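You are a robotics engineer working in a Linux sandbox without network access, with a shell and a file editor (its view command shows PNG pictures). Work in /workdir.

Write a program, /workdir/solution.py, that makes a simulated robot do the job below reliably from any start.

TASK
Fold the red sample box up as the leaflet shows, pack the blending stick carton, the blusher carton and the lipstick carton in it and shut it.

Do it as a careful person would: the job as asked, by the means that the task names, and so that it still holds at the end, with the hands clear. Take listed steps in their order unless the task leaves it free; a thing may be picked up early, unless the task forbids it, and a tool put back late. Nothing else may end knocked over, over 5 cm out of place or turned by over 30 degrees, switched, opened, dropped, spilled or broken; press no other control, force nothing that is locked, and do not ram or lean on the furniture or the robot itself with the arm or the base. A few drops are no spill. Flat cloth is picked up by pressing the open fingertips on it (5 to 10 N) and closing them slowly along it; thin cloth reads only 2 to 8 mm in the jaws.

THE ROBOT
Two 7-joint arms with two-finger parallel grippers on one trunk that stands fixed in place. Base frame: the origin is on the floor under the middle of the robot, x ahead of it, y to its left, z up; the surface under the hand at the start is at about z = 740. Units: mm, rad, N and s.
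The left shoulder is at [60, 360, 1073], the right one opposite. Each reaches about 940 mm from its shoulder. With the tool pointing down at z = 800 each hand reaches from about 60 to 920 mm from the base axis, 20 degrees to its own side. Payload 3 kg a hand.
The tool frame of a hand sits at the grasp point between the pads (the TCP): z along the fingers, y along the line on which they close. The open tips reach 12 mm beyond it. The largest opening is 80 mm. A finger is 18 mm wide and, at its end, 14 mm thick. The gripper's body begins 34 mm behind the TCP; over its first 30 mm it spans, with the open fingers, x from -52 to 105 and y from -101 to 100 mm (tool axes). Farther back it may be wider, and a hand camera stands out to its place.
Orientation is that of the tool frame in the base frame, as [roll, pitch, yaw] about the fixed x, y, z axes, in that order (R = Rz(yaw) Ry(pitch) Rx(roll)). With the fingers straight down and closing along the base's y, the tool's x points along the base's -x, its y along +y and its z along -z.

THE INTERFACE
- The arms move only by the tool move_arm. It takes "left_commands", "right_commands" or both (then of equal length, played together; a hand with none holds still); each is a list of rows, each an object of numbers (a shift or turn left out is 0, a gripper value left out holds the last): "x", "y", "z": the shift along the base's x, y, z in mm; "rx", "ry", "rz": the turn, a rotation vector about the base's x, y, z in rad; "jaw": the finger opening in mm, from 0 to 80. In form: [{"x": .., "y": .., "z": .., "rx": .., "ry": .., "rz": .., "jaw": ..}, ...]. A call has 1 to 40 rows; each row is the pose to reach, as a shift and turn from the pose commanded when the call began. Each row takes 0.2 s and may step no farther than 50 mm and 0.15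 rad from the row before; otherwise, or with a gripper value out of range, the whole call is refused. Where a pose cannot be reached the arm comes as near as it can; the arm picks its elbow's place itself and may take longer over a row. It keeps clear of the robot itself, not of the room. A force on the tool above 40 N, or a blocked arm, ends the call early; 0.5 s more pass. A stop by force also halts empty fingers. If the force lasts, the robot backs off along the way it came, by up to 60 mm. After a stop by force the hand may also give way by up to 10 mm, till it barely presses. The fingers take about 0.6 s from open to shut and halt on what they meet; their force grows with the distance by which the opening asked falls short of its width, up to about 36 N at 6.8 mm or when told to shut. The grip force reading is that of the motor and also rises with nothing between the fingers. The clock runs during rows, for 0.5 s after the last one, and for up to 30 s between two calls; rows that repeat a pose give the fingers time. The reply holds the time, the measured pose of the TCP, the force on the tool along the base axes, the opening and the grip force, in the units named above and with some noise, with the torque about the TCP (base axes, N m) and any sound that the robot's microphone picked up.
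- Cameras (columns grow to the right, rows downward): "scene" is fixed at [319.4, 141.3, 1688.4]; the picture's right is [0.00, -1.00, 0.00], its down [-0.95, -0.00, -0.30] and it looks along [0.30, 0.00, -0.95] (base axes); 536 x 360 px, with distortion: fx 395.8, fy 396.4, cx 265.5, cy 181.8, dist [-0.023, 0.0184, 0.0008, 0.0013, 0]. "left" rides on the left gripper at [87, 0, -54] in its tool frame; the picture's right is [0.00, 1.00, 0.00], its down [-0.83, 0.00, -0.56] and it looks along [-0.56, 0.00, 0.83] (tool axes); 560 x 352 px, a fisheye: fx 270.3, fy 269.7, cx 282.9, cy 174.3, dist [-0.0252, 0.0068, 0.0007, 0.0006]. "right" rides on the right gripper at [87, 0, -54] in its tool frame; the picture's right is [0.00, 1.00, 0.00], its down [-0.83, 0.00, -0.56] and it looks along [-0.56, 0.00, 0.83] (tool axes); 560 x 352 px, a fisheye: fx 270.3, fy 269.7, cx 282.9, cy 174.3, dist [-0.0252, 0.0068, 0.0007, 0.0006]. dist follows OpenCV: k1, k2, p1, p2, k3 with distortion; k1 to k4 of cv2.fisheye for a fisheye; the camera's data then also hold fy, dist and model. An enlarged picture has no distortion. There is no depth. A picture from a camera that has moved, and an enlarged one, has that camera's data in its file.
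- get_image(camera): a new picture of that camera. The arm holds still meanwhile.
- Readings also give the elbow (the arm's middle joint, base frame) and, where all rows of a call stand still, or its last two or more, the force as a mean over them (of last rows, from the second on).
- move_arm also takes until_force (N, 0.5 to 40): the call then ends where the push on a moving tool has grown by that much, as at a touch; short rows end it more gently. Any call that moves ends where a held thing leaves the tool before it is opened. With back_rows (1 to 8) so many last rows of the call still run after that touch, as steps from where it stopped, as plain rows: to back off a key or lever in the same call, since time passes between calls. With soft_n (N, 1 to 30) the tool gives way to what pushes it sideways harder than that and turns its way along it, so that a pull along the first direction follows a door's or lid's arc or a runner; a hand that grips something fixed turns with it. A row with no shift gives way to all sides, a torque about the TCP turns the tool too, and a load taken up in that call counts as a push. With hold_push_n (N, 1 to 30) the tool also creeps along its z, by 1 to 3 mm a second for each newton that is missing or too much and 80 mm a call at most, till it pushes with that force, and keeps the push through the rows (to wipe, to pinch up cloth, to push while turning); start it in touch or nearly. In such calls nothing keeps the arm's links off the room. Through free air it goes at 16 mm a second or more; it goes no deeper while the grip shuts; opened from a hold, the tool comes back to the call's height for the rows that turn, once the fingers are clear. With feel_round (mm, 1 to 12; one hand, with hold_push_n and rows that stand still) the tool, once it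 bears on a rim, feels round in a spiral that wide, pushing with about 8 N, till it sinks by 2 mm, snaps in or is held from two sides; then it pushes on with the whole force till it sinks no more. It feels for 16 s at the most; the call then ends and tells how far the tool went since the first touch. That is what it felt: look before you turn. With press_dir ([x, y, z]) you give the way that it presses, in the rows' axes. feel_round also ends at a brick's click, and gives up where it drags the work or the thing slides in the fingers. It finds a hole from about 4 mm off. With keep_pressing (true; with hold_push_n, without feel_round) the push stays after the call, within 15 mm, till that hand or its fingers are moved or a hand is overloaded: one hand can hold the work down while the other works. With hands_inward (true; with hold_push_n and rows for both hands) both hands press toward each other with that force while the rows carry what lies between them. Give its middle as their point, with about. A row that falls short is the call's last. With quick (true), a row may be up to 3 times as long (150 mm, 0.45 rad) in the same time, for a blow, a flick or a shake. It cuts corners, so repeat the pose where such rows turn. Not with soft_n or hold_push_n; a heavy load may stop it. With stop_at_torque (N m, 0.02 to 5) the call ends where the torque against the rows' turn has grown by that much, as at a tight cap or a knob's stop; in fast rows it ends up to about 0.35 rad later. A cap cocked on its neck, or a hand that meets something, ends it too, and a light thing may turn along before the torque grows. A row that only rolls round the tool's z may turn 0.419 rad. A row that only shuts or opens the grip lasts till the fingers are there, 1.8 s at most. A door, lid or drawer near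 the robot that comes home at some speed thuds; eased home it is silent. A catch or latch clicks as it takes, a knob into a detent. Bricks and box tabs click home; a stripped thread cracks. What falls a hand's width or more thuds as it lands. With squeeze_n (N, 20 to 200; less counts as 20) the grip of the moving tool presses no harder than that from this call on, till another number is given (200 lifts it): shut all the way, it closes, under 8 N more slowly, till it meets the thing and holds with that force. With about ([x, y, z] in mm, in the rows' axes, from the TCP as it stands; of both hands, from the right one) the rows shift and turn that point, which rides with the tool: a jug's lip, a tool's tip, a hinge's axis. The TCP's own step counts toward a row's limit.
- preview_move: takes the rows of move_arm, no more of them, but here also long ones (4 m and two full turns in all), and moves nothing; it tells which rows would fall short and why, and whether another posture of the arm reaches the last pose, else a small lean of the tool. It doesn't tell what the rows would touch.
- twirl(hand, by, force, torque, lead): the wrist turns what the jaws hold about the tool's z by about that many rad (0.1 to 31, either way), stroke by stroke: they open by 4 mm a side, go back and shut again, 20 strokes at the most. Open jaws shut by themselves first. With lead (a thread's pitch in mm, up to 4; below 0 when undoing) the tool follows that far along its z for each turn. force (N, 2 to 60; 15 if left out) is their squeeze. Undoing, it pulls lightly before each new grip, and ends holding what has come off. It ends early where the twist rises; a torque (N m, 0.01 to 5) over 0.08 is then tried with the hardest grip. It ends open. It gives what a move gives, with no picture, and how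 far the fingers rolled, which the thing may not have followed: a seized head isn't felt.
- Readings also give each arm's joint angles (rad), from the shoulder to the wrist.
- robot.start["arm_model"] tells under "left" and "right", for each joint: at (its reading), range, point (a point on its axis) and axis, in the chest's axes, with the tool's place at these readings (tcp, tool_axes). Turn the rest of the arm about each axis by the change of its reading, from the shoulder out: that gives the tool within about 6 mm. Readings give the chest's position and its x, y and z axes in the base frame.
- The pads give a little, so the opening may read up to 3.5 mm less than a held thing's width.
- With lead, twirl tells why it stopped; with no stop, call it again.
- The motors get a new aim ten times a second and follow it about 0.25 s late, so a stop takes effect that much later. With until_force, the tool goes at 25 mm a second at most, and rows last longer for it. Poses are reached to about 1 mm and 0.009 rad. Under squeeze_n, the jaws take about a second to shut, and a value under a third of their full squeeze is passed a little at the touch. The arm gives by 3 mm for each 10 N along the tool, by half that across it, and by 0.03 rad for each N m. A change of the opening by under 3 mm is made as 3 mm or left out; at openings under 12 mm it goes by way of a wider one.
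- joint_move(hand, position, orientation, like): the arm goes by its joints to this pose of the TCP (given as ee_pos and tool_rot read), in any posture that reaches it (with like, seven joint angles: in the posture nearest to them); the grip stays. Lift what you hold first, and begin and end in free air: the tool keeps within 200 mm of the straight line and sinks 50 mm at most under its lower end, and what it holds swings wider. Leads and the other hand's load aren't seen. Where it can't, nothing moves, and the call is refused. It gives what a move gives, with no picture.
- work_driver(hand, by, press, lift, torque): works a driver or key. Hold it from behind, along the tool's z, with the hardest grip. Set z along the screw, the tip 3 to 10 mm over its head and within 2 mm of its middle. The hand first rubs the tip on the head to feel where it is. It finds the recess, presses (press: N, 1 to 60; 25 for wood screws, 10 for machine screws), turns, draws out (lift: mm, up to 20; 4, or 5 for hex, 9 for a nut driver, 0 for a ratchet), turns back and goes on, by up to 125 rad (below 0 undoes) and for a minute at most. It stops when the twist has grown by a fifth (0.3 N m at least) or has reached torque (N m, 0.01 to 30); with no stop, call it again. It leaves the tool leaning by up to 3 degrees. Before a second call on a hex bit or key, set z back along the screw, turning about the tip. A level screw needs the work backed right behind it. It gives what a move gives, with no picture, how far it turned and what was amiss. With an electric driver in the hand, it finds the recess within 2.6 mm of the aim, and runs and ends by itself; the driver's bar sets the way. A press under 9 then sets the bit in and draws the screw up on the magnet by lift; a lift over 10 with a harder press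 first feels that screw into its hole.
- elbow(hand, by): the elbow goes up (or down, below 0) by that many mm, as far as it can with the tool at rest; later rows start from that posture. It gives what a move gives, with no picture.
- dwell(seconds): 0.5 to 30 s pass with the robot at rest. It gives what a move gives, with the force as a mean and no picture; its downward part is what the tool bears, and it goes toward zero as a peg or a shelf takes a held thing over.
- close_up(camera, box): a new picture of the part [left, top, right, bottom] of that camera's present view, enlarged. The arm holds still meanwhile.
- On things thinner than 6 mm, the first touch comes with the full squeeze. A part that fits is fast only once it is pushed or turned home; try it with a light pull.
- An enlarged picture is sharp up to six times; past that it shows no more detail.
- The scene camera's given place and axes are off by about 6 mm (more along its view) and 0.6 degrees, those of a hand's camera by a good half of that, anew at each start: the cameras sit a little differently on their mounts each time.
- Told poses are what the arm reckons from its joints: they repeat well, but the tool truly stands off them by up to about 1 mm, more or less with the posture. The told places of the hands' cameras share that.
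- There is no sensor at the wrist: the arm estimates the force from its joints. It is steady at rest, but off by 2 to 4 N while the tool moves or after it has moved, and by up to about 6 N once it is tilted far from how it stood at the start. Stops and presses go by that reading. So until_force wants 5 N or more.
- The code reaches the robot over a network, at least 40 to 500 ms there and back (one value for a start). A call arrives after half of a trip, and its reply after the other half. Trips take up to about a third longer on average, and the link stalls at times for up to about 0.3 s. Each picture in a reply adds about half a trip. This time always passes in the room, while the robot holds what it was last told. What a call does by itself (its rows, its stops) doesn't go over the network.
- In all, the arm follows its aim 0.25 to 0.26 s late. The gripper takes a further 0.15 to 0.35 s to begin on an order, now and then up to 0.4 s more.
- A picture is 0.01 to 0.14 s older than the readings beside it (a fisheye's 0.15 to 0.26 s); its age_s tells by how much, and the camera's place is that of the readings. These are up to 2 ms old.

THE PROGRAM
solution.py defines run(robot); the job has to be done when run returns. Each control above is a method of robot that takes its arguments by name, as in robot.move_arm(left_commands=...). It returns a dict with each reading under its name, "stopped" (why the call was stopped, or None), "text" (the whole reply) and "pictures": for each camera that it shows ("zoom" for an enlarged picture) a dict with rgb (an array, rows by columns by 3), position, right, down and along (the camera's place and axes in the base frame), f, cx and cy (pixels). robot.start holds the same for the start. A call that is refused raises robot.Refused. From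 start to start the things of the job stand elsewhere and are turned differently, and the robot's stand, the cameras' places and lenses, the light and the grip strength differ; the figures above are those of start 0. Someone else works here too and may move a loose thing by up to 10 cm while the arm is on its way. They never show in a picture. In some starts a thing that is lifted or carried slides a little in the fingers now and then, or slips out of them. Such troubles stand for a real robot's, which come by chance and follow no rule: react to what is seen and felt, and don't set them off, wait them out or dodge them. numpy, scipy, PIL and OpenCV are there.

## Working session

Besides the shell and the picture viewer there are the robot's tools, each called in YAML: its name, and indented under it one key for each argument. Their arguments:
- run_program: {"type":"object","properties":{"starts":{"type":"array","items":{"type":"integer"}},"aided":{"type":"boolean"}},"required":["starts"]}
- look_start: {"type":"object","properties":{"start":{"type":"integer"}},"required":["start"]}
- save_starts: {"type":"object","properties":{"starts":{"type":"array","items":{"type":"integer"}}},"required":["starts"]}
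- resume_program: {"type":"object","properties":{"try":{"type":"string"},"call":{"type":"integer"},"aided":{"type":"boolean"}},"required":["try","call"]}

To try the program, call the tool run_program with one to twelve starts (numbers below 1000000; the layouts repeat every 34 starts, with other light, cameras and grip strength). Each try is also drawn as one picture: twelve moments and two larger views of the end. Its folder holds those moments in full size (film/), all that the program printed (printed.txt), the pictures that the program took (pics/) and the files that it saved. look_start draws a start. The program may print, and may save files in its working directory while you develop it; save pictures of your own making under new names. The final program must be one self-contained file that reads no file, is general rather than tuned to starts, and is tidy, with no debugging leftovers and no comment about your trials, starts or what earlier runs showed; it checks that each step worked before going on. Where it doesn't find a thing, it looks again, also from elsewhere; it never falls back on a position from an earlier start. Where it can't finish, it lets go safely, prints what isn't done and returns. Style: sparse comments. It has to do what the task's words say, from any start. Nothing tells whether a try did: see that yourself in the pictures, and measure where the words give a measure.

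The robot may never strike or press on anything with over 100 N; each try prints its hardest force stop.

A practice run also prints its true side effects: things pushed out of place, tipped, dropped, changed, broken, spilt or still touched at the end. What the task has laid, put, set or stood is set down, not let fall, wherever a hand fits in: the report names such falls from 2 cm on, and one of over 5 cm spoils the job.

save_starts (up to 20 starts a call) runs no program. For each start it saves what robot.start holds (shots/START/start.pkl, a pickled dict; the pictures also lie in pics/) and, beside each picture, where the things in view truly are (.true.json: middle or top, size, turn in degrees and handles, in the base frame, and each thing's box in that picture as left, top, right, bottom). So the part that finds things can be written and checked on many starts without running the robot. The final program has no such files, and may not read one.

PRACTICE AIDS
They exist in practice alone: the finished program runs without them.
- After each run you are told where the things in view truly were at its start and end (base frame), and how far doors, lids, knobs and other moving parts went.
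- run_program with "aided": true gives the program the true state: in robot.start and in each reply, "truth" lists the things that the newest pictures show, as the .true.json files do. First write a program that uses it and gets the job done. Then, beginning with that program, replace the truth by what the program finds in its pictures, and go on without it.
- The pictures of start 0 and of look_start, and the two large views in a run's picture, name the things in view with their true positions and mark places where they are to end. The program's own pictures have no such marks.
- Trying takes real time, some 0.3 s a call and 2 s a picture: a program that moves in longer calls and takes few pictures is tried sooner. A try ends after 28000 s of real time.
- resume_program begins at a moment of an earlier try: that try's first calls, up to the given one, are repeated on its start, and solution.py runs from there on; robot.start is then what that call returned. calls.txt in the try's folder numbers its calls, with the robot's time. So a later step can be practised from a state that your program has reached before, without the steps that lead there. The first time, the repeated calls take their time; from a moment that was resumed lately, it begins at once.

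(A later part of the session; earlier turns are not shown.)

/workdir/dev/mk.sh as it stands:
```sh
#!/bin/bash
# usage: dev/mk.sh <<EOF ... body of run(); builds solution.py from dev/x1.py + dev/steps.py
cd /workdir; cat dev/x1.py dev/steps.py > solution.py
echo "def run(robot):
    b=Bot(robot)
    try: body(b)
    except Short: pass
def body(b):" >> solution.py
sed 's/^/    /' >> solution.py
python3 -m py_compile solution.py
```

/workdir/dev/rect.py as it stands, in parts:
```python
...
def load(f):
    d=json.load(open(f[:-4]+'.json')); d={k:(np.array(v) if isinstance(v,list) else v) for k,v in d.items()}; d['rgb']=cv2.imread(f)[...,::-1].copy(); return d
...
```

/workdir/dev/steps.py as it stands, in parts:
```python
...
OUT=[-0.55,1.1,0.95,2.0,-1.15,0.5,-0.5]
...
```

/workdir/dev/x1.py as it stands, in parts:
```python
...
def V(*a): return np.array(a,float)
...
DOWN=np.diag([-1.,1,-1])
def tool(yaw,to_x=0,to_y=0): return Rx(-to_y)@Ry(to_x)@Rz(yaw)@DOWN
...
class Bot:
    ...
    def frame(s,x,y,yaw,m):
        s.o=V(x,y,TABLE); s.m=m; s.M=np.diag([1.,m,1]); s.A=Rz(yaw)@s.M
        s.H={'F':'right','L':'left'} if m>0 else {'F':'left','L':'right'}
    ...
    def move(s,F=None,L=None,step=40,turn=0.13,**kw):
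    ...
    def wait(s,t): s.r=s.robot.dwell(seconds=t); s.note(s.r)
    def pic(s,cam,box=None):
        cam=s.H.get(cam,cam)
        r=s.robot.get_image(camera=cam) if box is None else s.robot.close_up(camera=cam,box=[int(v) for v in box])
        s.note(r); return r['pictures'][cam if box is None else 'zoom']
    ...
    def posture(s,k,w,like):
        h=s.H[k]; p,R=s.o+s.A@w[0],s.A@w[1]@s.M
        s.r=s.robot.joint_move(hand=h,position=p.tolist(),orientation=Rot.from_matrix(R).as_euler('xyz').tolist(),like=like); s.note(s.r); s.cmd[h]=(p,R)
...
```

```bash
cd /workdir; cat dev/model.py dev/chk.py dev/topdown.py dev/rect.py dev/mont.py; ls dev pics runs | head -150
```

```text
import numpy as np, cv2, itertools
from scipy.spatial import ConvexHull, cKDTree
from scipy.spatial.transform import Rotation as Rot
def Rz(a): return Rot.from_euler('z',a,degrees=True).as_matrix()
def Ry(a): return Rot.from_euler('y',a,degrees=True).as_matrix()
def Rx(a): return Rot.from_euler('x',a,degrees=True).as_matrix()
DOWN=np.diag([-1.,1,-1])
def V(*a): return np.array(a,float)
def cyl(r,z0,z1,c=(0,0)): return np.array([(c[0]+r*np.cos(a),c[1]+r*np.sin(a),z) for a in np.arange(12)*np.pi/6 for z in (z0,z1)])
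def hand_parts(w):
    P={}
    for s,n in ((1,'f+'),(-1,'f-')):
        pts=[(x,y,z) for x in (-9,9) for y,z in ((0,9),(14.5,9),(0,-6))]+[(x,y,12) for x in (-6,6) for y in (0,13.5)]
        P[n+'tip']=np.array([(x,s*(y+w/2),z) for x,y,z in pts])
        pts=[(x,y,z) for x in (-9,9) for y,z in ((7,9),(14.5,9))]+[(x,y,z) for x in (-10.5,10.5) for y,z in ((26.4,-24),(26.4,-36),(4,-24),(4,-36))]
        P[n]=np.array([(x,s*(y+w/2),z) for x,y,z in pts])
    P['body']=np.array([(sx*x,sy*y,z) for sx in (-1,1) for sy in (-1,1) for x,y,z in ((19,100,-34),(22,102,-45),(27,100,-92),(32,40,-100),(32,30,-126))])
    Rc=np.array([[0,1,0],[-.83,0,-.56],[-.56,0,.83]]).T
    P['cam']=np.array([V(87,0,-54)+Rc@V(x,y,z) for x in (-14,14) for y in (-14,14) for z in (-24,2)])
    P['stalk']=np.array([(x,y,z+dz) for x,z in ((30,-92),(92,-68)) for y in (-5,5) for dz in (-5,5)])
    P['block']=np.array([(x,y,z) for x in (-53,-24) for y in (-17,17) for z in (-84,-46)])
    P['l7']=cyl(45,-100,-157)
    P['knob']=np.vstack([cyl(22,-108,-150,(45,-45)),cyl(30,-108,-150)])
    P['l6']=cyl(56,-157,-275)
    return P
def hand(p,R,w): return {k:v@R.T+p for k,v in hand_parts(w).items()}
T=2.8
def mirror(p): return [(-x,y) for x,y in p]
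_side=[(91.5,-53.2),(134.7,-53.2),(134.7,53.2),(91.5,53.2)]
_fe=[(94.5,-53.2),(94.5,-107.5),(123,-107.5),(133,-88),(133,-53.2)]
_be=[(94.5,53.2),(133,53.2),(133,83),(123,102.5),(94.5,102.5)]
_w=[(86.8,105),(93,106.5),(100,111),(108,120),(116,132),(122,144),(122,182),(86.8,195.5)]
PANELS={'base':(None,None,None,[(-91.5,-56.5),(91.5,-56.5),(91.5,56.5),(-91.5,56.5)]),
'rs':('base',(91.5,0),(0,-1),_side),'ls':('base',(-91.5,0),(0,1),mirror(_side)),
'rfe':('rs',(0,-53.2),(-1,0),_fe),'lfe':('ls',(0,-53.2),(-1,0),mirror(_fe)),
'rbe':('rs',(0,53.2),(1,0),_be),'lbe':('ls',(0,53.2),(1,0),mirror(_be)),
'fw':('base',(0,-56.5),(-1,0),[(-92.7,-56.5),(-92.7,-99.5),(92.7,-99.5),(92.7,-56.5)]),
'wt':('fw',(0,-99.5),(-1,0),[(-88.5,-99.5),(-88.5,-106.2),(88.5,-106.2),(88.5,-99.5)]),
'iw':('wt',(0,-106.2),(-1,0),[(-88.5,-106.2),(-86,-146),(-66,-149),(66,-149),(86,-146),(88.5,-106.2)]),
'bw':('base',(0,56.5),(1,0),[(-91.5,56.5),(91.5,56.5),(91.5,99.7),(-91.5,99.7)]),
'l':('bw',(0,99.7),(1,0),[(-87.5,99.7),(87.5,99.7),(87.5,202.9),(-87.5,202.9)]),
'lf':('l',(0,202.9),(1,0),[(-82,202.9),(82,202.9),(71,237),(-71,237)]),
'rlw':('l',(86.8,0),(0,-1),_w),'llw':('l',(-86.8,0),(0,1),mirror(_w))}
def tf(name,A):
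    par,piv,ax,_=PANELS[name]
    if par is None: return np.eye(3),np.zeros(3)
    R0,t0=tf(par,A); R=Rot.from_rotvec(V(*ax,0)*np.radians(A.get(name,0))).as_matrix(); c=V(*piv,T/2)
    return R0@R,R0@(c-R@c)+t0
def box(A):
    o={}
    for n,(_,_,_,poly) in PANELS.items():
        R,t=tf(n,A); o[n]=np.array([(x,y,z) for x,y in poly for z in (0,T)])@R.T+t
    return o
def dist(A,B,it=60):
    """GJK-like distance of two convex hulls (0 when they meet)"""
    from scipy.optimize import nnls
    D=(A[:,None]-B[None]).reshape(-1,3)
    k=1e3
    w,_=nnls(np.vstack([D.T,k*np.ones(len(D))]),V(0,0,0,k),maxiter=2000)
    return float(np.linalg.norm(w@D/w.sum()))
def clear(H,G,lim=25):
    o=[]
    for a,A in H.items():
        for b,B in G.items():
            if np.linalg.norm(np.maximum(0,np.maximum(A.min(0)-B.max(0),B.min(0)-A.max(0))))>lim: continue
            d=dist(A,B)
            if d<lim: o.append((round(d,1),a,b))
    return sorted(o)
def at(pt,R,local=(0,0,12)): return V(*pt)-R@V(*local)
def draw(sets,views=((0,0),(90,0),(0,90),(35,30)),S=1.3,size=420,c=(0,0,80)):
    ims=[]
    for az,el in views:
        M=Rx(el-90)@Rz(-az); im=np.full((size,size,3),255,np.uint8); faces=[]
        for parts,col in sets:
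            for P in parts.values():
                Q=(P-V(*c))@M.T; h=ConvexHull(Q)
                for s,e in zip(h.simplices,h.equations):
                    if e[2]>0: faces.append((Q[s],e,col))
        zb=np.full((size,size),-1e9); Y,X=np.mgrid[:size,:size]; X=(X-size/2)/S; Y=(size/2-Y)/S
        for q,e,col in faces:
            if e[2]<1e-3: continue
            m=np.zeros((size,size),np.uint8); cv2.fillConvexPoly(m,np.round(np.c_[q[:,0]*S+size/2,size/2-q[:,1]*S]).astype(np.int32),1)
            ii=np.nonzero(m); z=np.clip(-(e[3]+e[0]*X[ii]+e[1]*Y[ii])/e[2],q[:,2].min(),q[:,2].max()); k=z>zb[ii]; ii=(ii[0][k],ii[1][k]); zb[ii]=z[k]
            im[ii]=np.array(col)*(0.55+0.45*abs(e[:3]@V(.3,.5,.81)))
        ed=(np.abs(cv2.Laplacian(np.clip(zb,-500,500),cv2.CV_64F))>3); im[ed]=im[ed]//2
        ims.append(im)
    return np.hstack(ims)
RED,GREY,BLUE=(60,60,230),(200,200,200),(240,190,140)
import sys; sys.path.insert(0,'/workdir/dev')
from arm import *
from x1 import tool,shut,pad,up,cos,sin,touching
LO,HI=np.array(AM['left']['range']).T
def near(h,p,R,like,q=None):
    q=np.array(like if q is None else q,float)
    for i in range(45):
        t,Rt,P,A=fk(h,q); e=np.r_[(p-t)/300,Rot.from_matrix(R@Rt.T).as_rotvec()]
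        J=np.vstack([np.cross(A,t-P).T/300,A.T]); Ji=J.T@np.linalg.inv(J@J.T+1e-5*np.eye(6))
        dq=Ji@e+((np.eye(7)-Ji@J)@(np.array(like)-q)*0.4 if i<38 else 0); dq*=min(1,0.3/max(1e-9,np.abs(dq).max())); q=np.clip(q+dq,LO,HI)
    return q,np.linalg.norm(e[:3])*300+np.degrees(np.linalg.norm(e[3:])),np.minimum(q-LO,HI-q).min()
def hulls(h,p,R,w,q):
    H=hand(p,R,w); del H['l6']
    if h=='left': H['knob']=(hand_parts(w)['knob']*V(1,-1,1))@R.T+p
    H.update(links(h,q)); return H
OUT=[-0.45,1.0,0.85,2.0,-1.0,0.4,-0.55]
OUT2=[-0.7,1.25,1.1,2.0,-1.4,0.7,-0.35]
def chk(F=None,L=None,A={},x0=(480,550,620),y0=-20,tag='',pic=False,skip=('f+tip','f-tip'),lF=OUT,lL=OUT,q=False):
    s=tag+' '
    for x in x0:
        o=V(x,y0,740); Hs={}; s+=f'|{x}:'
        for k,h,w,like in (('F','right',F,lF),('L','left',L,lL)):
            if w is None: continue
            r=near(h,w[0]+o,w[1],like); Hs[k]={n:P-o for n,P in hulls(h,w[0]+o,w[1],w[2],r[0]).items()}
            s+=f" {k}{'!!' if r[1]>1 else ''}m{r[2]:.1f}"
            if q: s+=str(r[0].round(2).tolist()).replace(' ','')
        if len(Hs)==2: s+=' '+str(clear(Hs['F'],Hs['L'],50)[:1]).replace("'",'').replace(' ','')
    for k in Hs:
        low=min((P[:,2].min(),n) for n,P in Hs[k].items() if n[0]!='f')
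        s+=f' |{k} low{low[0]:.0f}{low[1]}'+str([c for c in clear({n:P for n,P in Hs[k].items() if n not in skip and not (n[0]=="f" and not A)},box(A),8)][:3]).replace("'",'').replace(' ','')
    print(s)
    if pic: cv2.imwrite('/workdir/pics/m.png',draw([(box(A),RED)]+[(H,c) for H,c in zip(Hs.values(),(GREY,BLUE))],S=pic if pic is not True else 1.0))
import pickle,numpy as np,cv2
def project(pic,P):
    d=P-pic['position']; x=d@pic['right']; y=d@pic['down']; z=d@pic['along']
    m=pic.get('model'); fy=pic.get('fy',pic['f'])
    if m=='fisheye':
        r=np.hypot(x,y); th=np.arctan2(r,z); k=pic['dist']; t=th*(1+k[0]*th**2+k[1]*th**4+k[2]*th**6+k[3]*th**8); s=t/np.maximum(r,1e-9); u,v=x*s,y*s
    else:
        u,v=x/z,y/z
        if m=='radial':
            k=pic['dist']; r2=u*u+v*v; g=1+k[0]*r2+k[1]*r2*r2+k[4]*r2**3
            u,v=u*g+2*k[2]*u*v+k[3]*(r2+2*u*u),v*g+k[2]*(r2+2*v*v)+2*k[3]*u*v
    return np.stack([pic['f']*u+pic['cx'],fy*v+pic['cy']],-1)
if __name__=='__main__':
    tiles=[]
    for s in range(34):
        st=pickle.load(open(f'/workdir/shots/{s}/start.pkl','rb'))
        pic=st['pictures']['scene']
        X,Y=np.meshgrid(np.arange(1150,150,-4.),np.arange(600,-600,-4.),indexing='ij')
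        uv=project(pic,np.stack([X,Y,X*0+740],-1)).astype(np.float32)
        im=cv2.remap(pic['rgb'],uv[...,0],uv[...,1],cv2.INTER_LINEAR)
        cv2.putText(im,str(s),(3,15),0,0.6,(255,255,0),2)
        cv2.drawMarker(im,(150,int((1150-600)/4)),(0,255,255),0,8)
        tiles.append(im)
        print(s,pic['position'],pic['f'],st['left_ee_pos'],st['right_ee_pos'],st['chest position'])
    tiles+= [tiles[0]*0]*2
    W=np.vstack([np.hstack(tiles[i*6:i*6+6]) for i in range(6)])
    cv2.imwrite('/workdir/pics/top.png',W[...,::-1])
import sys,json,cv2,numpy as np,glob
sys.path.insert(0,'/workdir/dev')
from topdown import project
def load(f):
    d=json.load(open(f[:-4]+'.json')); d={k:(np.array(v) if isinstance(v,list) else v) for k,v in d.items()}; d['rgb']=cv2.imread(f)[...,::-1].copy(); return d
if __name__=='__main__':
    S=3.5
    xs=np.arange(-150,150,1/S); ys=np.arange(250,-165,-1/S)
    X,Y=np.meshgrid(xs,ys)
    a=np.radians(47.7); c=np.array([551,97.])
    P=np.stack([c[0]+X*np.cos(a)-Y*np.sin(a),c[1]+X*np.sin(a)+Y*np.cos(a),X*0+742.5],-1)
    out=np.zeros(X.shape+(3,),np.uint8)
    for f in ['runs/003_start0/pics/007_zoom.png']+sorted(glob.glob('runs/004_start0/pics/0*zoom.png'))[-7:]:
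        p=load(f); uv=project(p,P).astype(np.float32); h,w=p['rgb'].shape[:2]
        m=(uv[...,0]>1)&(uv[...,0]<w-2)&(uv[...,1]>1)&(uv[...,1]<h-2)
        out[m]=cv2.remap(p['rgb'],uv[...,0],uv[...,1],cv2.INTER_LINEAR)[m]
    cv2.imwrite('pics/rect_raw.png',out[...,::-1])
    out=np.clip(out*1.5,0,255).astype(np.uint8)
    for x in range(-140,150,20):
        u=int((x+150)*S); cv2.putText(out,str(x),(u-12,12),0,0.4,(255,255,0),1)
        for y in range(-160,250,20): cv2.circle(out,(u,int((250-y)*S)),1,(255,255,255),-1)
    for y in range(-160,250,20): cv2.putText(out,str(y),(2,int((250-y)*S)+4),0,0.4,(255,255,0),1)
    cv2.imwrite('pics/m.png',out[...,::-1])
import sys,cv2,numpy as np,os
def mont(files,cols,out,scale=1.0):
    ims=[]
    for f in files:
        im=cv2.imread(f); im=cv2.resize(im,None,fx=scale,fy=scale,interpolation=cv2.INTER_CUBIC if scale>1 else cv2.INTER_AREA); cv2.putText(im,os.path.basename(f)[:-4],(3,14),0,0.45,(0,255,255),1); ims.append(im)
    h=max(i.shape[0] for i in ims); w=max(i.shape[1] for i in ims); rows=-(-len(ims)//cols)
    W=np.zeros((rows*h,cols*w,3),np.uint8)
    for k,i in enumerate(ims): W[k//cols*h:k//cols*h+i.shape[0],k%cols*w:k%cols*w+i.shape[1]]=i
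    cv2.imwrite(out,W)
if __name__=='__main__': mont(sys.argv[3:],int(sys.argv[1]),'/workdir/pics/m.png',float(sys.argv[2]))
dev:
arm.py
arms_log.py
chk.py
geo.py
lay.py
mk.sh
model.py
mont.py
rect.py
steps.py
t1.py
topdown.py
x0.py
x1.py

pics:
all0.png
all1.png
all2.png
blank.png
leaf.png
m.png
rect_raw.png
top.png

runs:
003_start0
004_start0
005_start30
006_start30
007_start30
008_start30
009_start30
010_start30
011_start30
012_start30
013_start30
014_start30
015_start30
016_start30
017_start30
018_start30
019_start30
020_start30
021_start30
022_start30
023_start30
024_start30
025_start30
026_start30
027_start30
028_start30
029_start30
030_start30
031_start30
032_start30
033_start30
034_start30
035_start30
036_start30
037_start30
038_start30
039_start30
040_start30
041_start30
042_start30
043_start30
044_start30
045_start30
046_start30
047_start30
048_start30
049_start30
```

```bash
cd /workdir
cat dev/lay.py; cat solution.py | tail -12; cat shots/0/pics/000_scene.true.json | head -c 3000; ls shots/0 shots/0/pics
```

```text
import json,glob,numpy as np
def things(s):
    T={}
    for f in glob.glob(f'/workdir/shots/{s}/pics/*.true.json'):
        for t in json.load(open(f))['things']: T.setdefault(t['name'],[]).append(t)
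    return T
if __name__=='__main__':
  for s in range(34):
    T=things(s); o=f'{s:2d} '
    for n in ('red sample box','blending stick carton','blusher carton','lipstick carton'):
        t=T.get(n,[None])[0]
        o+= (f"{n[:3]}({t['centre'][0]:.0f},{t['centre'][1]:.0f},{t['yaw']:.0f}) " if t else n[:3]+'? ')
    g=[t['centre'] for t in T.get('gold applicator head',[])]
    o+= f"gold y>={min(c[1] for c in g):.0f} " if g else ''
    print(o)
        b.move(F=[horn(a,f,o)],L=[flat(a)],step=2.5); b.show(f'{a} {f}')
    b.pic('F'); p,R2,_=b.now('F')
    b.move(F=[(p+V(0,-20,3),R2,0),(p+V(0,-20,40),R2,0)],step=5); b.show('in','F')
    R=tool(90,0,-15)
    b.move(F=[shut((0,-27,85),R)],step=10); b.move(F=[shut((0,-32,42),R)],step=3); b.show('pressed'); b.wait(5)
    b.move(F=[up(b.now('F'),40)],step=4); b.show('eased','F'); b.move(L=[up(b.now('L'),40)],step=4); b.show('free'); b.wait(20); b.show('end','F')
def run(robot):
    b=Bot(robot)
    try: body(b)
    except Short: pass
def body(b):
    b.pic('F'); b.locate(); close_lid(b)
{"time_s": 0.0, "things": [{"name": "red sample box", "centre": [551.0, 97.0, 741.0], "size": [183.0, 113.0, 3.0], "yaw": 48.0, "tilt": 0, "foot_top_z": [740.0, 743.0], "box": [238, 171, 325, 253]}, {"name": "blending stick carton", "centre": [624.0, 407.0, 750.0], "size": [75.0, 34.0, 21.0], "yaw": -147.0, "tilt": 0, "foot_top_z": [740.0, 761.0]}, {"name": "red sample box inside", "top": [549.0, 98.0, 743.0], "size": [156.0, 76.0], "yaw": 48.0}, {"name": "blusher carton", "centre": [452.0, -130.0, 749.0], "size": [50.0, 50.0, 18.0], "yaw": 31.0, "tilt": 0, "foot_top_z": [740.0, 758.0], "box": [363, 236, 393, 266]}, {"name": "lipstick carton", "centre": [661.0, -158.0, 751.0], "size": [78.0, 23.0, 23.0], "yaw": -175.0, "tilt": 0, "foot_top_z":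 [740.0, 763.0], "box": [373, 151, 387, 165]}, {"name": "red sample box right lid wing", "centre": [506.0, 276.0, 741.0], "handles": [[507.0, 291.0, 741.0]], "moves": "turns", "axis": [0.74, -0.67, 0.0], "pivot": [498.0, 263.0, 741.0], "now": 0.0, "shut_open": [90.0, 0.0]}, {"name": "red sample box left front ear", "centre": [534.0, -41.0, 741.0], "handles": [[555.0, -48.0, 741.0]], "moves": "turns", "axis": [-0.67, -0.74, 0.0], "pivot": [513.0, -23.0, 741.0], "now": -0.0, "shut_open": [90.0, 0.0], "box": [325, 204, 348, 230]}, {"name": "red sample box right back ear", "centre": [570.0, 233.0, 741.0], "handles": [[553.0, 242.0, 741.0]], "moves": "turns", "axis": [0.67, 0.74, 0.0], "pivot": [588.0, 217.0, 741.0], "now": 0.0, "shut_open": [90.0, 0.0], "box": [225, 191, 238, 213]}, {"name": "red sample box left side", "centre": [474.0, 13.0, 741.0], "moves": "turns", "axis": [-0.74, 0.67, 0.0], "pivot": [489.0, 29.0, 741.0], "now": 0.0, "shut_open": [90.0, 0.0], "box": [295, 220, 337, 264]}, {"name": "red sample box lid", "centre": [439.0, 199.0, 741.0], "moves": "turns", "axis": [0.67, 0.74, 0.0], "pivot": [477.0, 164.0, 741.0], "now": -0.0, "shut_open": [90.0, 0.0], "box": [206, 216, 280, 299]}, {"name": "red sample box lid flap", "centre": [388.0, 245.0, 741.0], "handles": [[381.0, 252.0, 741.0]], "moves": "turns", "axis": [0.67, 0.74, 0.0], "pivot": [401.0, 234.0, 741.0], "now": 0.0, "shut_open": [90.0, 0.0], "box": [198, 255, 249, 305]}, {"name": "red sample box right side", "centre": [627.0, 180.0, 741.0], "moves": "turns", "axis": [0.74, -0.67, 0.0], "pivot": [612.0, 164.0, 741.0], "now": 0.0, "shut_open": [90.0, 0.0], "box": [227, 161, 269, 202]}, {"name": "red sample box back wall", "centre": [493.0, 150.0, 741.0], "moves": "turns", "axis": [0.67, 0.74, 0.0], "pivot":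 [509.0, 135.0, 741.0], "now": -0.0, "shut_open": [90.0, 0.0], "box": [227, 202, 294, 267]}, {"name": "gold applicator head", "centre": [557.0, 494.0, 762.0], "size": [31.0, 18.0, 44.0], "yaw": -78.0, "tilt": 0, "foot_top_z": [740.0, 784.0]}, {"name": "red sample box inner wall", "centre": [645.0, 11.0, 741.0], "handles": [[654.0, 2.0, 741.0]], "moves": "turns", "axis": [-0.67, -0.74, 0.0], "pivot": [629.0, 25.0, 741.0], "now": -0.0, "shutshots/0:
pics
start.pkl

shots/0/pics:
000_left.json
000_left.png
000_left.true.json
000_right.json
000_right.png
000_right.true.json
000_scene.json
000_scene.png
000_scene.true.json
```

View /workdir/pics/top.png

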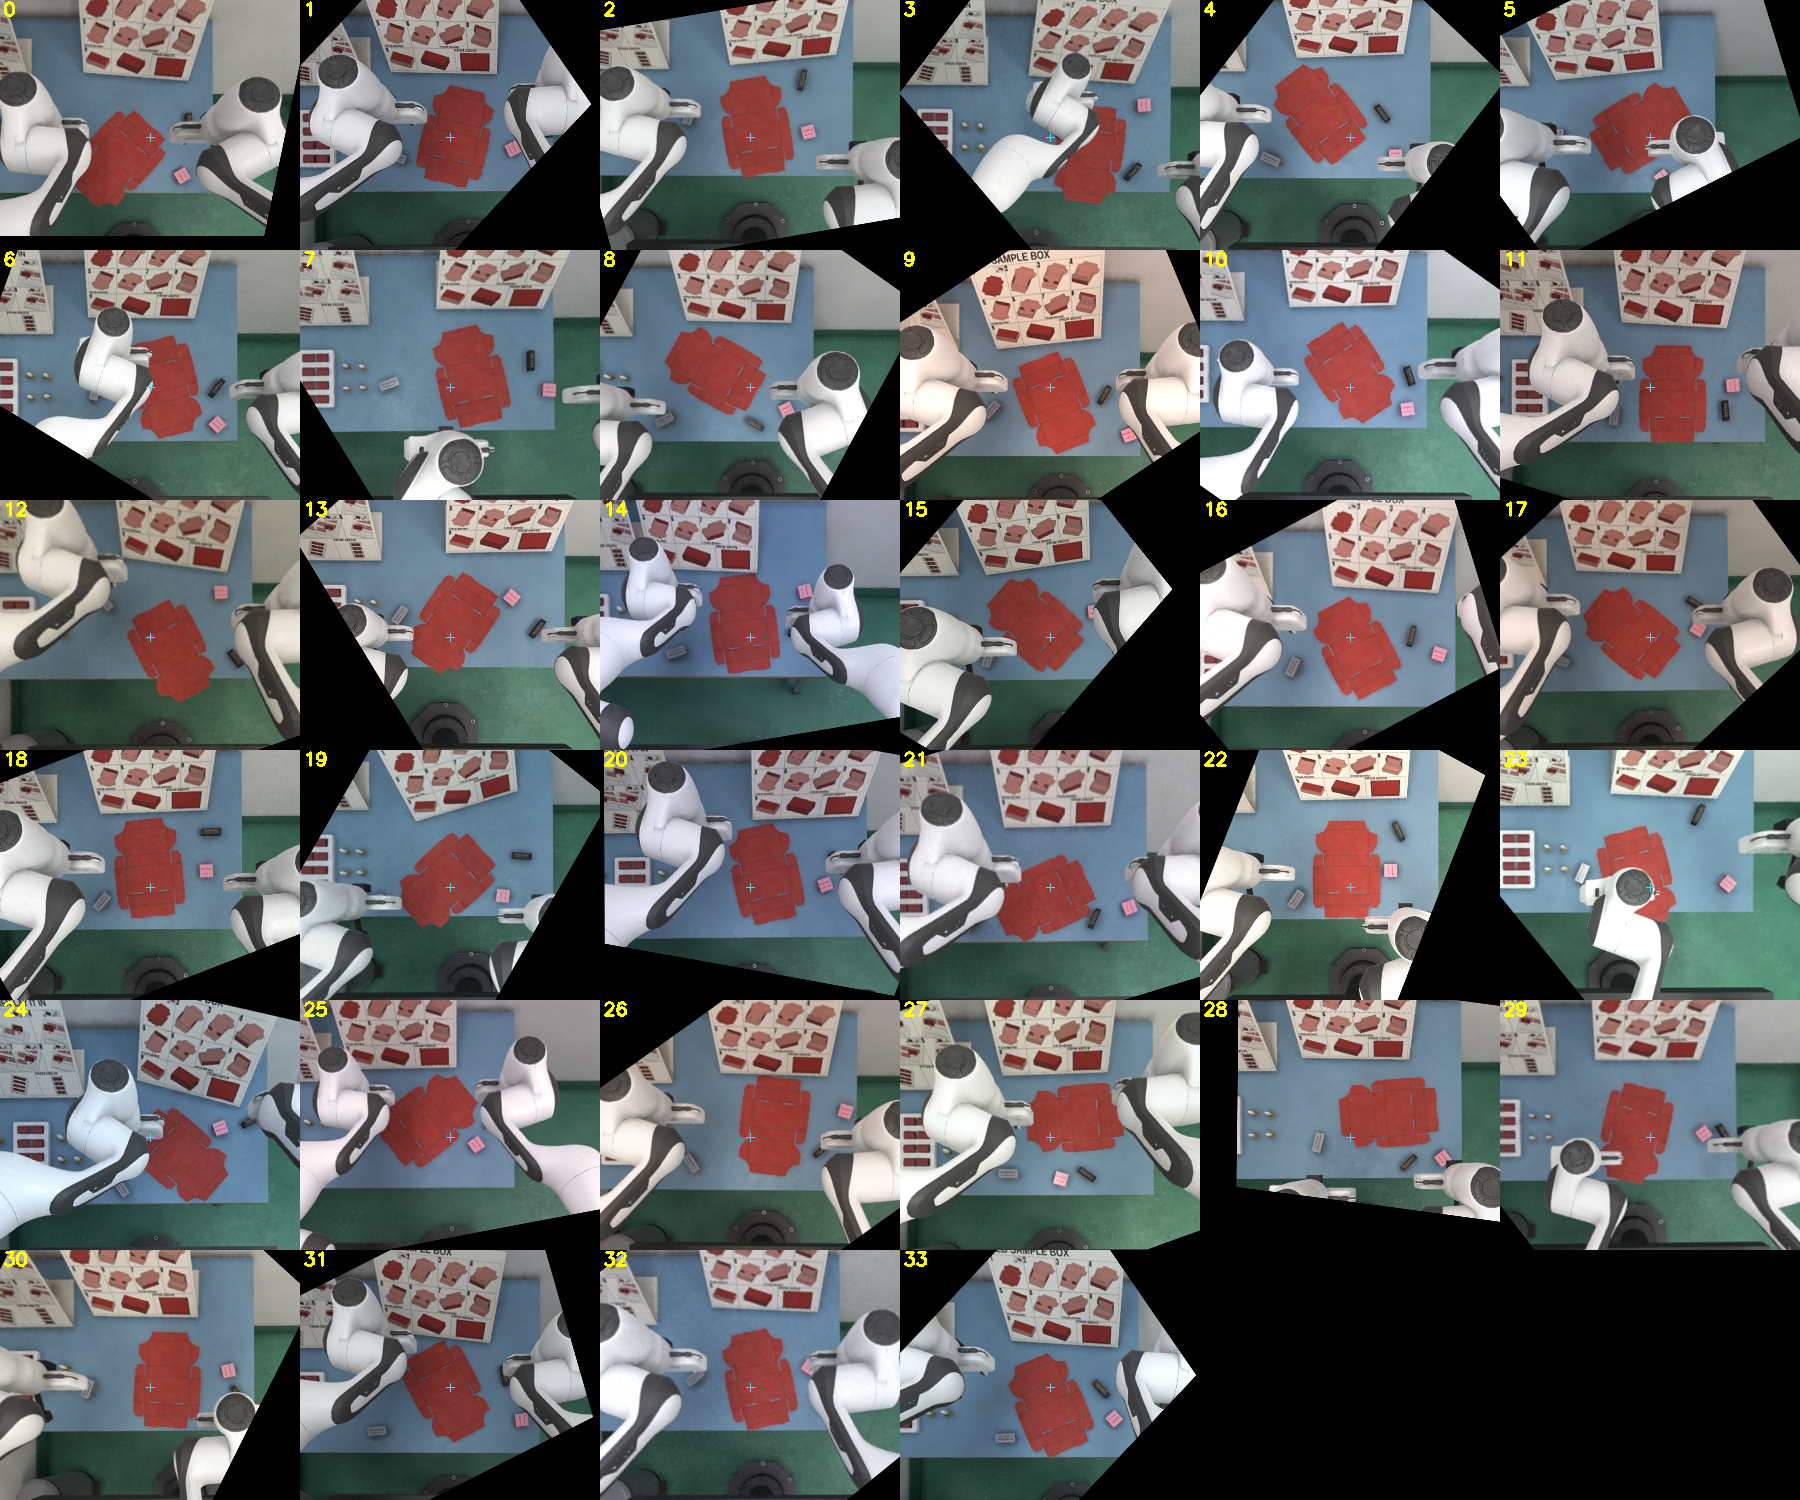

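View /workdir/pics/leaf.png

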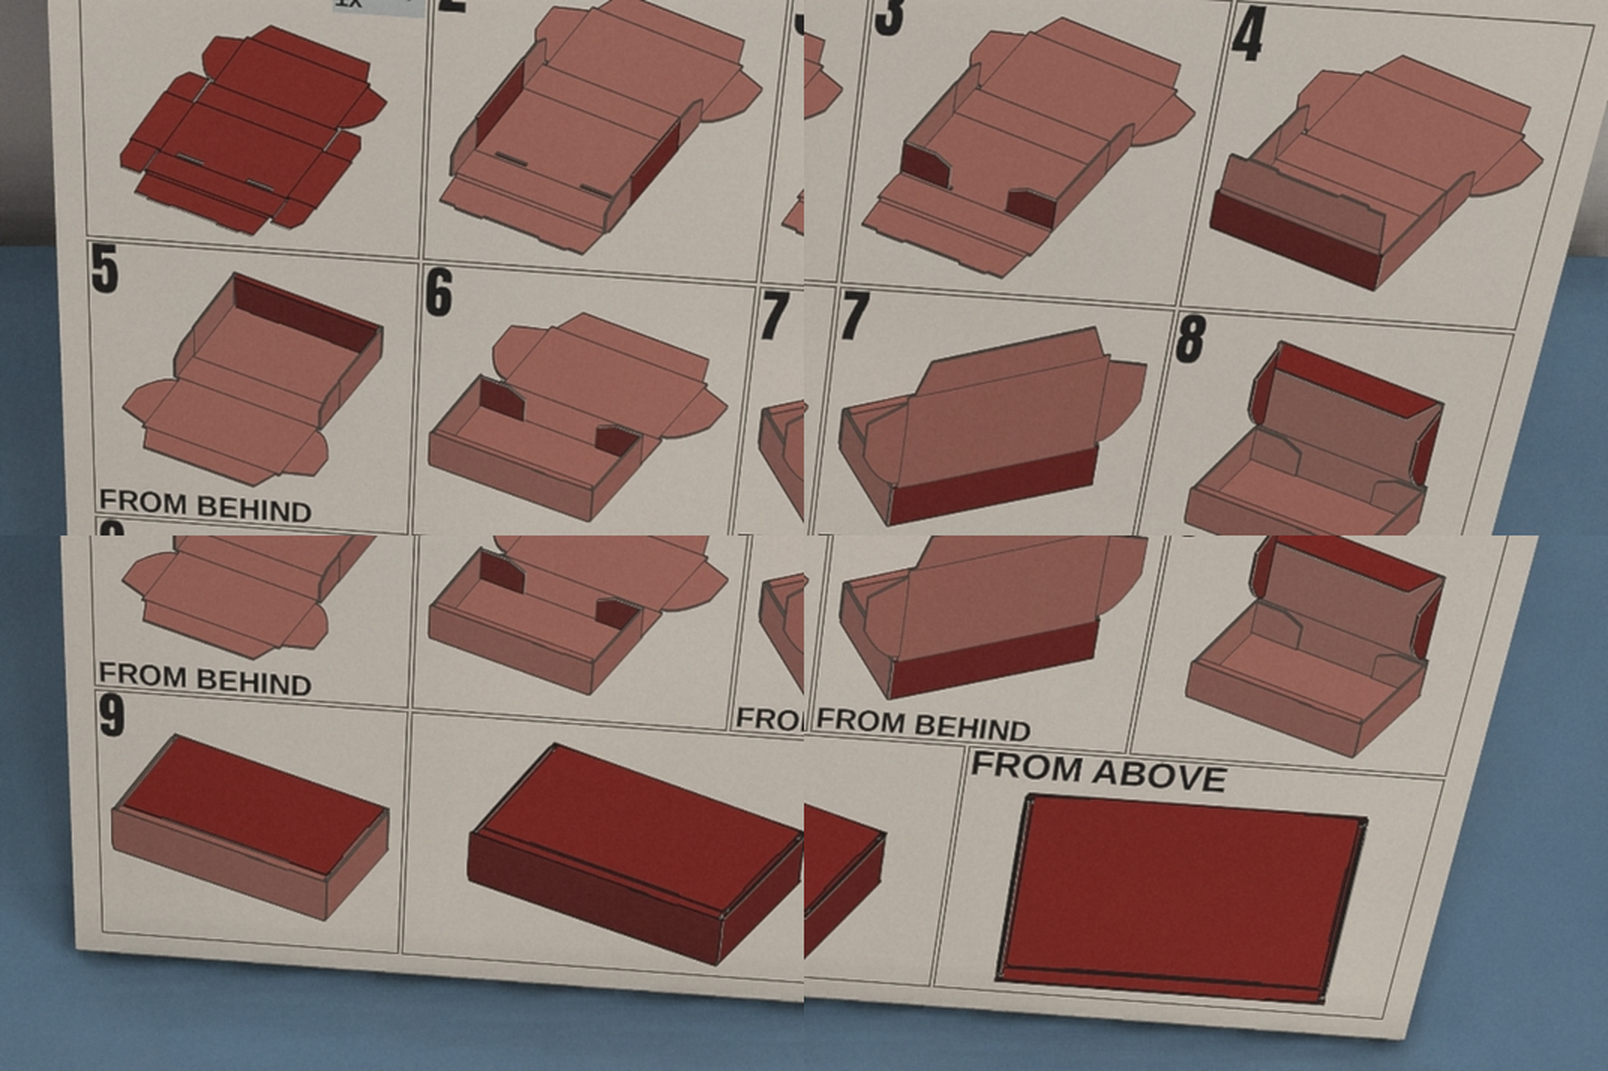

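```bash
cd /workdir; python3 - <<'EOF'
import pickle,numpy as np
L=[];R=[];C=[];
for s in range(34):
    st=pickle.load(open(f'shots/{s}/start.pkl','rb'))
    L.append(st['left_ee_pos']+st['left_tool_rot']);R.append(st['right_ee_pos']+st['right_tool_rot']);p=st['pictures']['scene'];C.append([*p['position'],p['f'],*p['rgb'].shape[:2]])
np.set_printoptions(suppress=True,precision=2,linewidth=150)
for a in (L,R,C): a=np.array(a,float); print(a.min(0),a.max(0))
print(np.array(L)[:,:3].round().astype(int).tolist()); print(np.array(R)[:,:3].round().astype(int).tolist())
print({k:v for k,v in st['pictures']['left'].items() if k!='rgb'}); print({k:v for k,v in st['pictures']['scene'].items() if k!='rgb'})
print(st.keys())
EOF
cat dev/arm.py; nproc; free -g | head -2
```

```text
[406.    31.6  981.1   -3.14  -0.    -3.14] [ 684.    323.3  1079.9     3.14    0.      3.14]
[ 400.3  -408.2   975.8    -3.14   -0.     -3.14] [ 654.4  -110.   1078.8     3.14    0.      3.14]
[  78.8 -318.9 1688.4  243.   360.   536. ] [ 571.7  281.2 2039.7  469.   360.   536. ]
[[527, 309, 1002], [577, 116, 1008], [629, 223, 1004], [616, 35, 986], [622, 315, 1017], [521, 219, 1078], [570, 140, 1060], [406, 63, 1068], [490, 323, 1016], [525, 191, 1001], [572, 277, 988], [526, 127, 1005], [684, 129, 1005], [587, 215, 981], [587, 242, 994], [508, 151, 1076], [527, 180, 1049], [620, 297, 1055], [603, 191, 1080], [529, 180, 990], [667, 157, 1010], [491, 150, 1028], [638, 202, 1006], [540, 182, 984], [481, 66, 1015], [619, 265, 1005], [594, 197, 1034], [559, 125, 1016], [409, 32, 1064], [520, 224, 986], [558, 173, 1018], [626, 193, 993], [600, 164, 1079], [571, 185, 983]]
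[[518, -110, 1005], [618, -309, 1015], [486, -290, 1054], [400, -339, 1053], [492, -174, 1028], [518, -118, 1020], [482, -288, 1069], [530, -335, 1058], [528, -168, 1056], [524, -308, 1014], [575, -239, 1079], [535, -345, 1028], [535, -344, 1061], [583, -353, 976], [521, -218, 997], [648, -243, 1049], [555, -408, 1063], [595, -206, 1034], [563, -308, 1030], [495, -293, 1041], [559, -291, 1054], [493, -329, 1018], [508, -196, 1054], [654, -208, 1067], [534, -366, 1022], [611, -178, 1056], [521, -311, 1074], [610, -286, 1023], [444, -320, 1051], [551, -219, 1013], [454, -327, 1009], [559, -259, 996], [610, -294, 1032], [538, -384, 1013]]
{'position': array([ 483.9,  185.6, 1037. ]), 'right': array([0., 1., 0.]), 'down': array([ 0.83, -0.  ,  0.56]), 'along': array([ 0.56, -0.  , -0.83]), 'f': 270.3, 'cx': 282.9, 'cy': 174.3, 'fy': 269.7, 'dist': array([-0.03,  0.01,  0.  ,  0.  ]), 'model': 'fisheye', 'age_s': 0.208}
{'position': array([ 242.5, -226.1, 1743.5]), 'right': array([ 0.73, -0.69,  0.  ]), 'down': array([-0.64, -0.68, -0.37]), 'along': array([ 0.26,  0.27, -0.93]), 'f': 469.0, 'cx': 265.5, 'cy': 181.8, 'fy': 469.6, 'dist': array([-0.02,  0.02,  0.  ,  0.  ,  0.  ]), 'model': 'radial', 'age_s': 0.079}
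dict_keys(['stopped', 'text', 'clock', 'left_ee_pos', 'left_tool_rot', 'left_wrist_force', 'left_wrist_torque', 'left_gripper_width', 'left_grasp_force', 'left_joint angles', 'left_elbow', 'right_ee_pos', 'right_tool_rot', 'right_wrist_force', 'right_wrist_torque', 'right_gripper_width', 'right_grasp_force', 'right_joint angles', 'right_elbow', 'chest position', 'chest axes', 'pictures', 'arm_model'])
from model import *
import pickle
AM=pickle.load(open('/workdir/shots/0/start.pkl','rb'))['arm_model']
CH=V(0,0,1073)
def rot(a,t):
    K=np.array([[0,-a[2],a[1]],[a[2],0,-a[0]],[-a[1],a[0],0]]); return np.eye(3)+np.sin(t)*K+(1-np.cos(t))*K@K
def fk(h,q):
    m=AM[h]; R=np.eye(3); t=np.zeros(3); P=[];A=[]
    for p,a,d in zip(m['point'],m['axis'],np.array(q)-m['at']):
        p=V(*p); a=V(*a); a/=np.linalg.norm(a); P.append(R@p+t+CH); A.append(R@a)
        Ri=rot(a,d); t=t+R@(p-Ri@p); R=R@Ri
    return R@m['tcp']+t+CH,R@np.array(m['tool_axes']).T,np.array(P),np.array(A)
Q0=V(0.1,0,0.0,2.3,0,0.85,0.1)
def ik(h,p,R,q=None,it=60,pull=0.15):
    lo,hi=np.array(AM[h]['range']).T
    q=Q0.copy() if q is None else np.array(q,float)
    for i in range(it):
        t,Rt,P,A=fk(h,q); e=np.r_[(p-t)/300,Rot.from_matrix(R@Rt.T).as_rotvec()]
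        J=np.vstack([np.cross(A,t-P).T/300,A.T]); Ji=J.T@np.linalg.inv(J@J.T+1e-4*np.eye(6))
        g=-(q-(lo+hi)/2)/((hi-lo)/2); g=g*np.abs(g)**4*2; g[2]+=-q[2]*0.5
        dq=Ji@e+(np.eye(7)-Ji@J)@g*(pull if i<it-8 else 0); dq*=min(1,0.3/np.abs(dq).max()); q=np.clip(q+dq,lo,hi)
    return q,np.linalg.norm(e[:3])*300,np.degrees(np.linalg.norm(e[3:])),np.minimum(q-lo,hi-q).min()
def tube(a,b,r):
    d=(b-a)/np.linalg.norm(b-a); u=np.cross(d,V(.3,.5,.8)); u/=np.linalg.norm(u); v=np.cross(d,u)
    return np.array([c+r*(u*np.cos(t)+v*np.sin(t)) for c in (a,b) for t in np.arange(10)*np.pi/5])
def links(h,q):
    t,R,P,A=fk(h,q); W=P[5]; s=A[5]*(-1 if h=='left' else 1); f=A[4]*(-1 if h=='left' else 1); z=R[:,2]
    return {'l6b':np.vstack([tube(W-s*47,W+s*50,48),tube(t-z*160,t-z*285,48)]),'l5a':tube(W+s*40,W+s*128,50),
            'l5b':np.vstack([tube(W+s*70,W+s*128,40),tube(W-f*190,W-f*260,56)]),'l4':tube(W-f*260,P[3],60),'l3':tube(P[3]-A[3]*100,P[3]+A[3]*100,58)}
def full(h,p,R,w,q=None):
    if q is None:
        q=Q0.copy(); yaw=np.arctan2(-R[1,0],-R[0,0]); q0=ik(h,p,DOWN)[0]
        best=None
        for k in (0,1,-1):
            q=q0.copy(); q[6]+= (yaw+2*np.pi*k)*(1 if h=='left' else -1); q[6]=np.clip(q[6],-3.6,2.0); r=ik(h,p,R,q)
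            if best is None or (r[1]+r[2]-r[3])<(best[1]+best[2]-best[3]): best=r
            if best[1]<1 and best[3]>0.3: break
        r=best
    else: r=ik(h,p,R,q)
    H=hand(p,R,w); del H['l6']
    if h=='left': H['knob']=(hand_parts(w)['knob']*V(1,-1,1))@R.T+p
    H.update(links(h,r[0])); return H,r
if __name__=='__main__':
    for h,p,q in (('left',V(426.3,560,1051.8),[-0.22,-0.386,-0.267,2.513,-0.117,1.004,-0.405]),('right',V(417.5,-390.3,1054.6),[0.117,-0.586,-0.192,2.672,-0.12,1.049,0.016])):
        print(fk(h,q)[0].round(1),ik(h,p,DOWN)[0].round(2),q)
    s=pickle.load(open('/workdir/shots/0/start.pkl','rb'))
    import sys; from topdown import project
    pic=s['pictures']['scene']; im=cv2.resize(pic['rgb'][...,::-1],None,fx=2.5,fy=2.5)
    for h in ('left','right'):
        q=s[h+'_joint angles']; t,R,_,_=fk(h,q); H=hand(t,R,80); del H['l6']; H.update(links(h,q))
        if h=='left': H['knob']=(hand_parts(80)['knob']*V(1,-1,1))@R.T+t
        for k,P in H.items(): cv2.polylines(im,[cv2.convexHull(((project(pic,P)+.5)*2.5).astype(np.int32))],True,(0,200,255) if k[0]=='l' else (255,0,0),1)
    cv2.imwrite('/workdir/pics/m.png',im)
2
               total        used        free      shared  buff/cache   available
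Mem:               3           0           3           0           0           3
```

```bash
cd /workdir; ls runs/049_start30 runs/049_start30/pics | head -20; dev/mk.sh <<'EOF'
b.frame(0,0,0,1)
b.move(F=[(V(470,-400,340),DOWN,80)],L=[(V(470,400,340),DOWN,80)])
b.posture('F',(V(470,-400,340),tool(90),80),OUT); b.posture('L',(V(470,400,340),tool(-90),80),OUT)
b.wait(.5); b.pic('scene'); b.pic('F'); b.pic('L')
b.move(F=[(V(580,-170,300),tool(90),80)],L=[(V(580,170,300),tool(-90),80)]); b.wait(.5); b.pic('F'); b.pic('L')
b.move(F=[(V(540,-200,330),tool(0),80)],L=[(V(540,200,330),tool(0),80)]); b.wait(.5); b.pic('F'); b.pic('L')
EOF
```

```text
runs/049_start30:
calls.txt
film
film.png
log.jsonl
pics
printed.txt
solution.py

runs/049_start30/pics:
272_right.json
272_right.png
273_right.json
273_right.png
283_right.json
283_right.png
292_right.json
292_right.png
294_right.json
294_right.png
```

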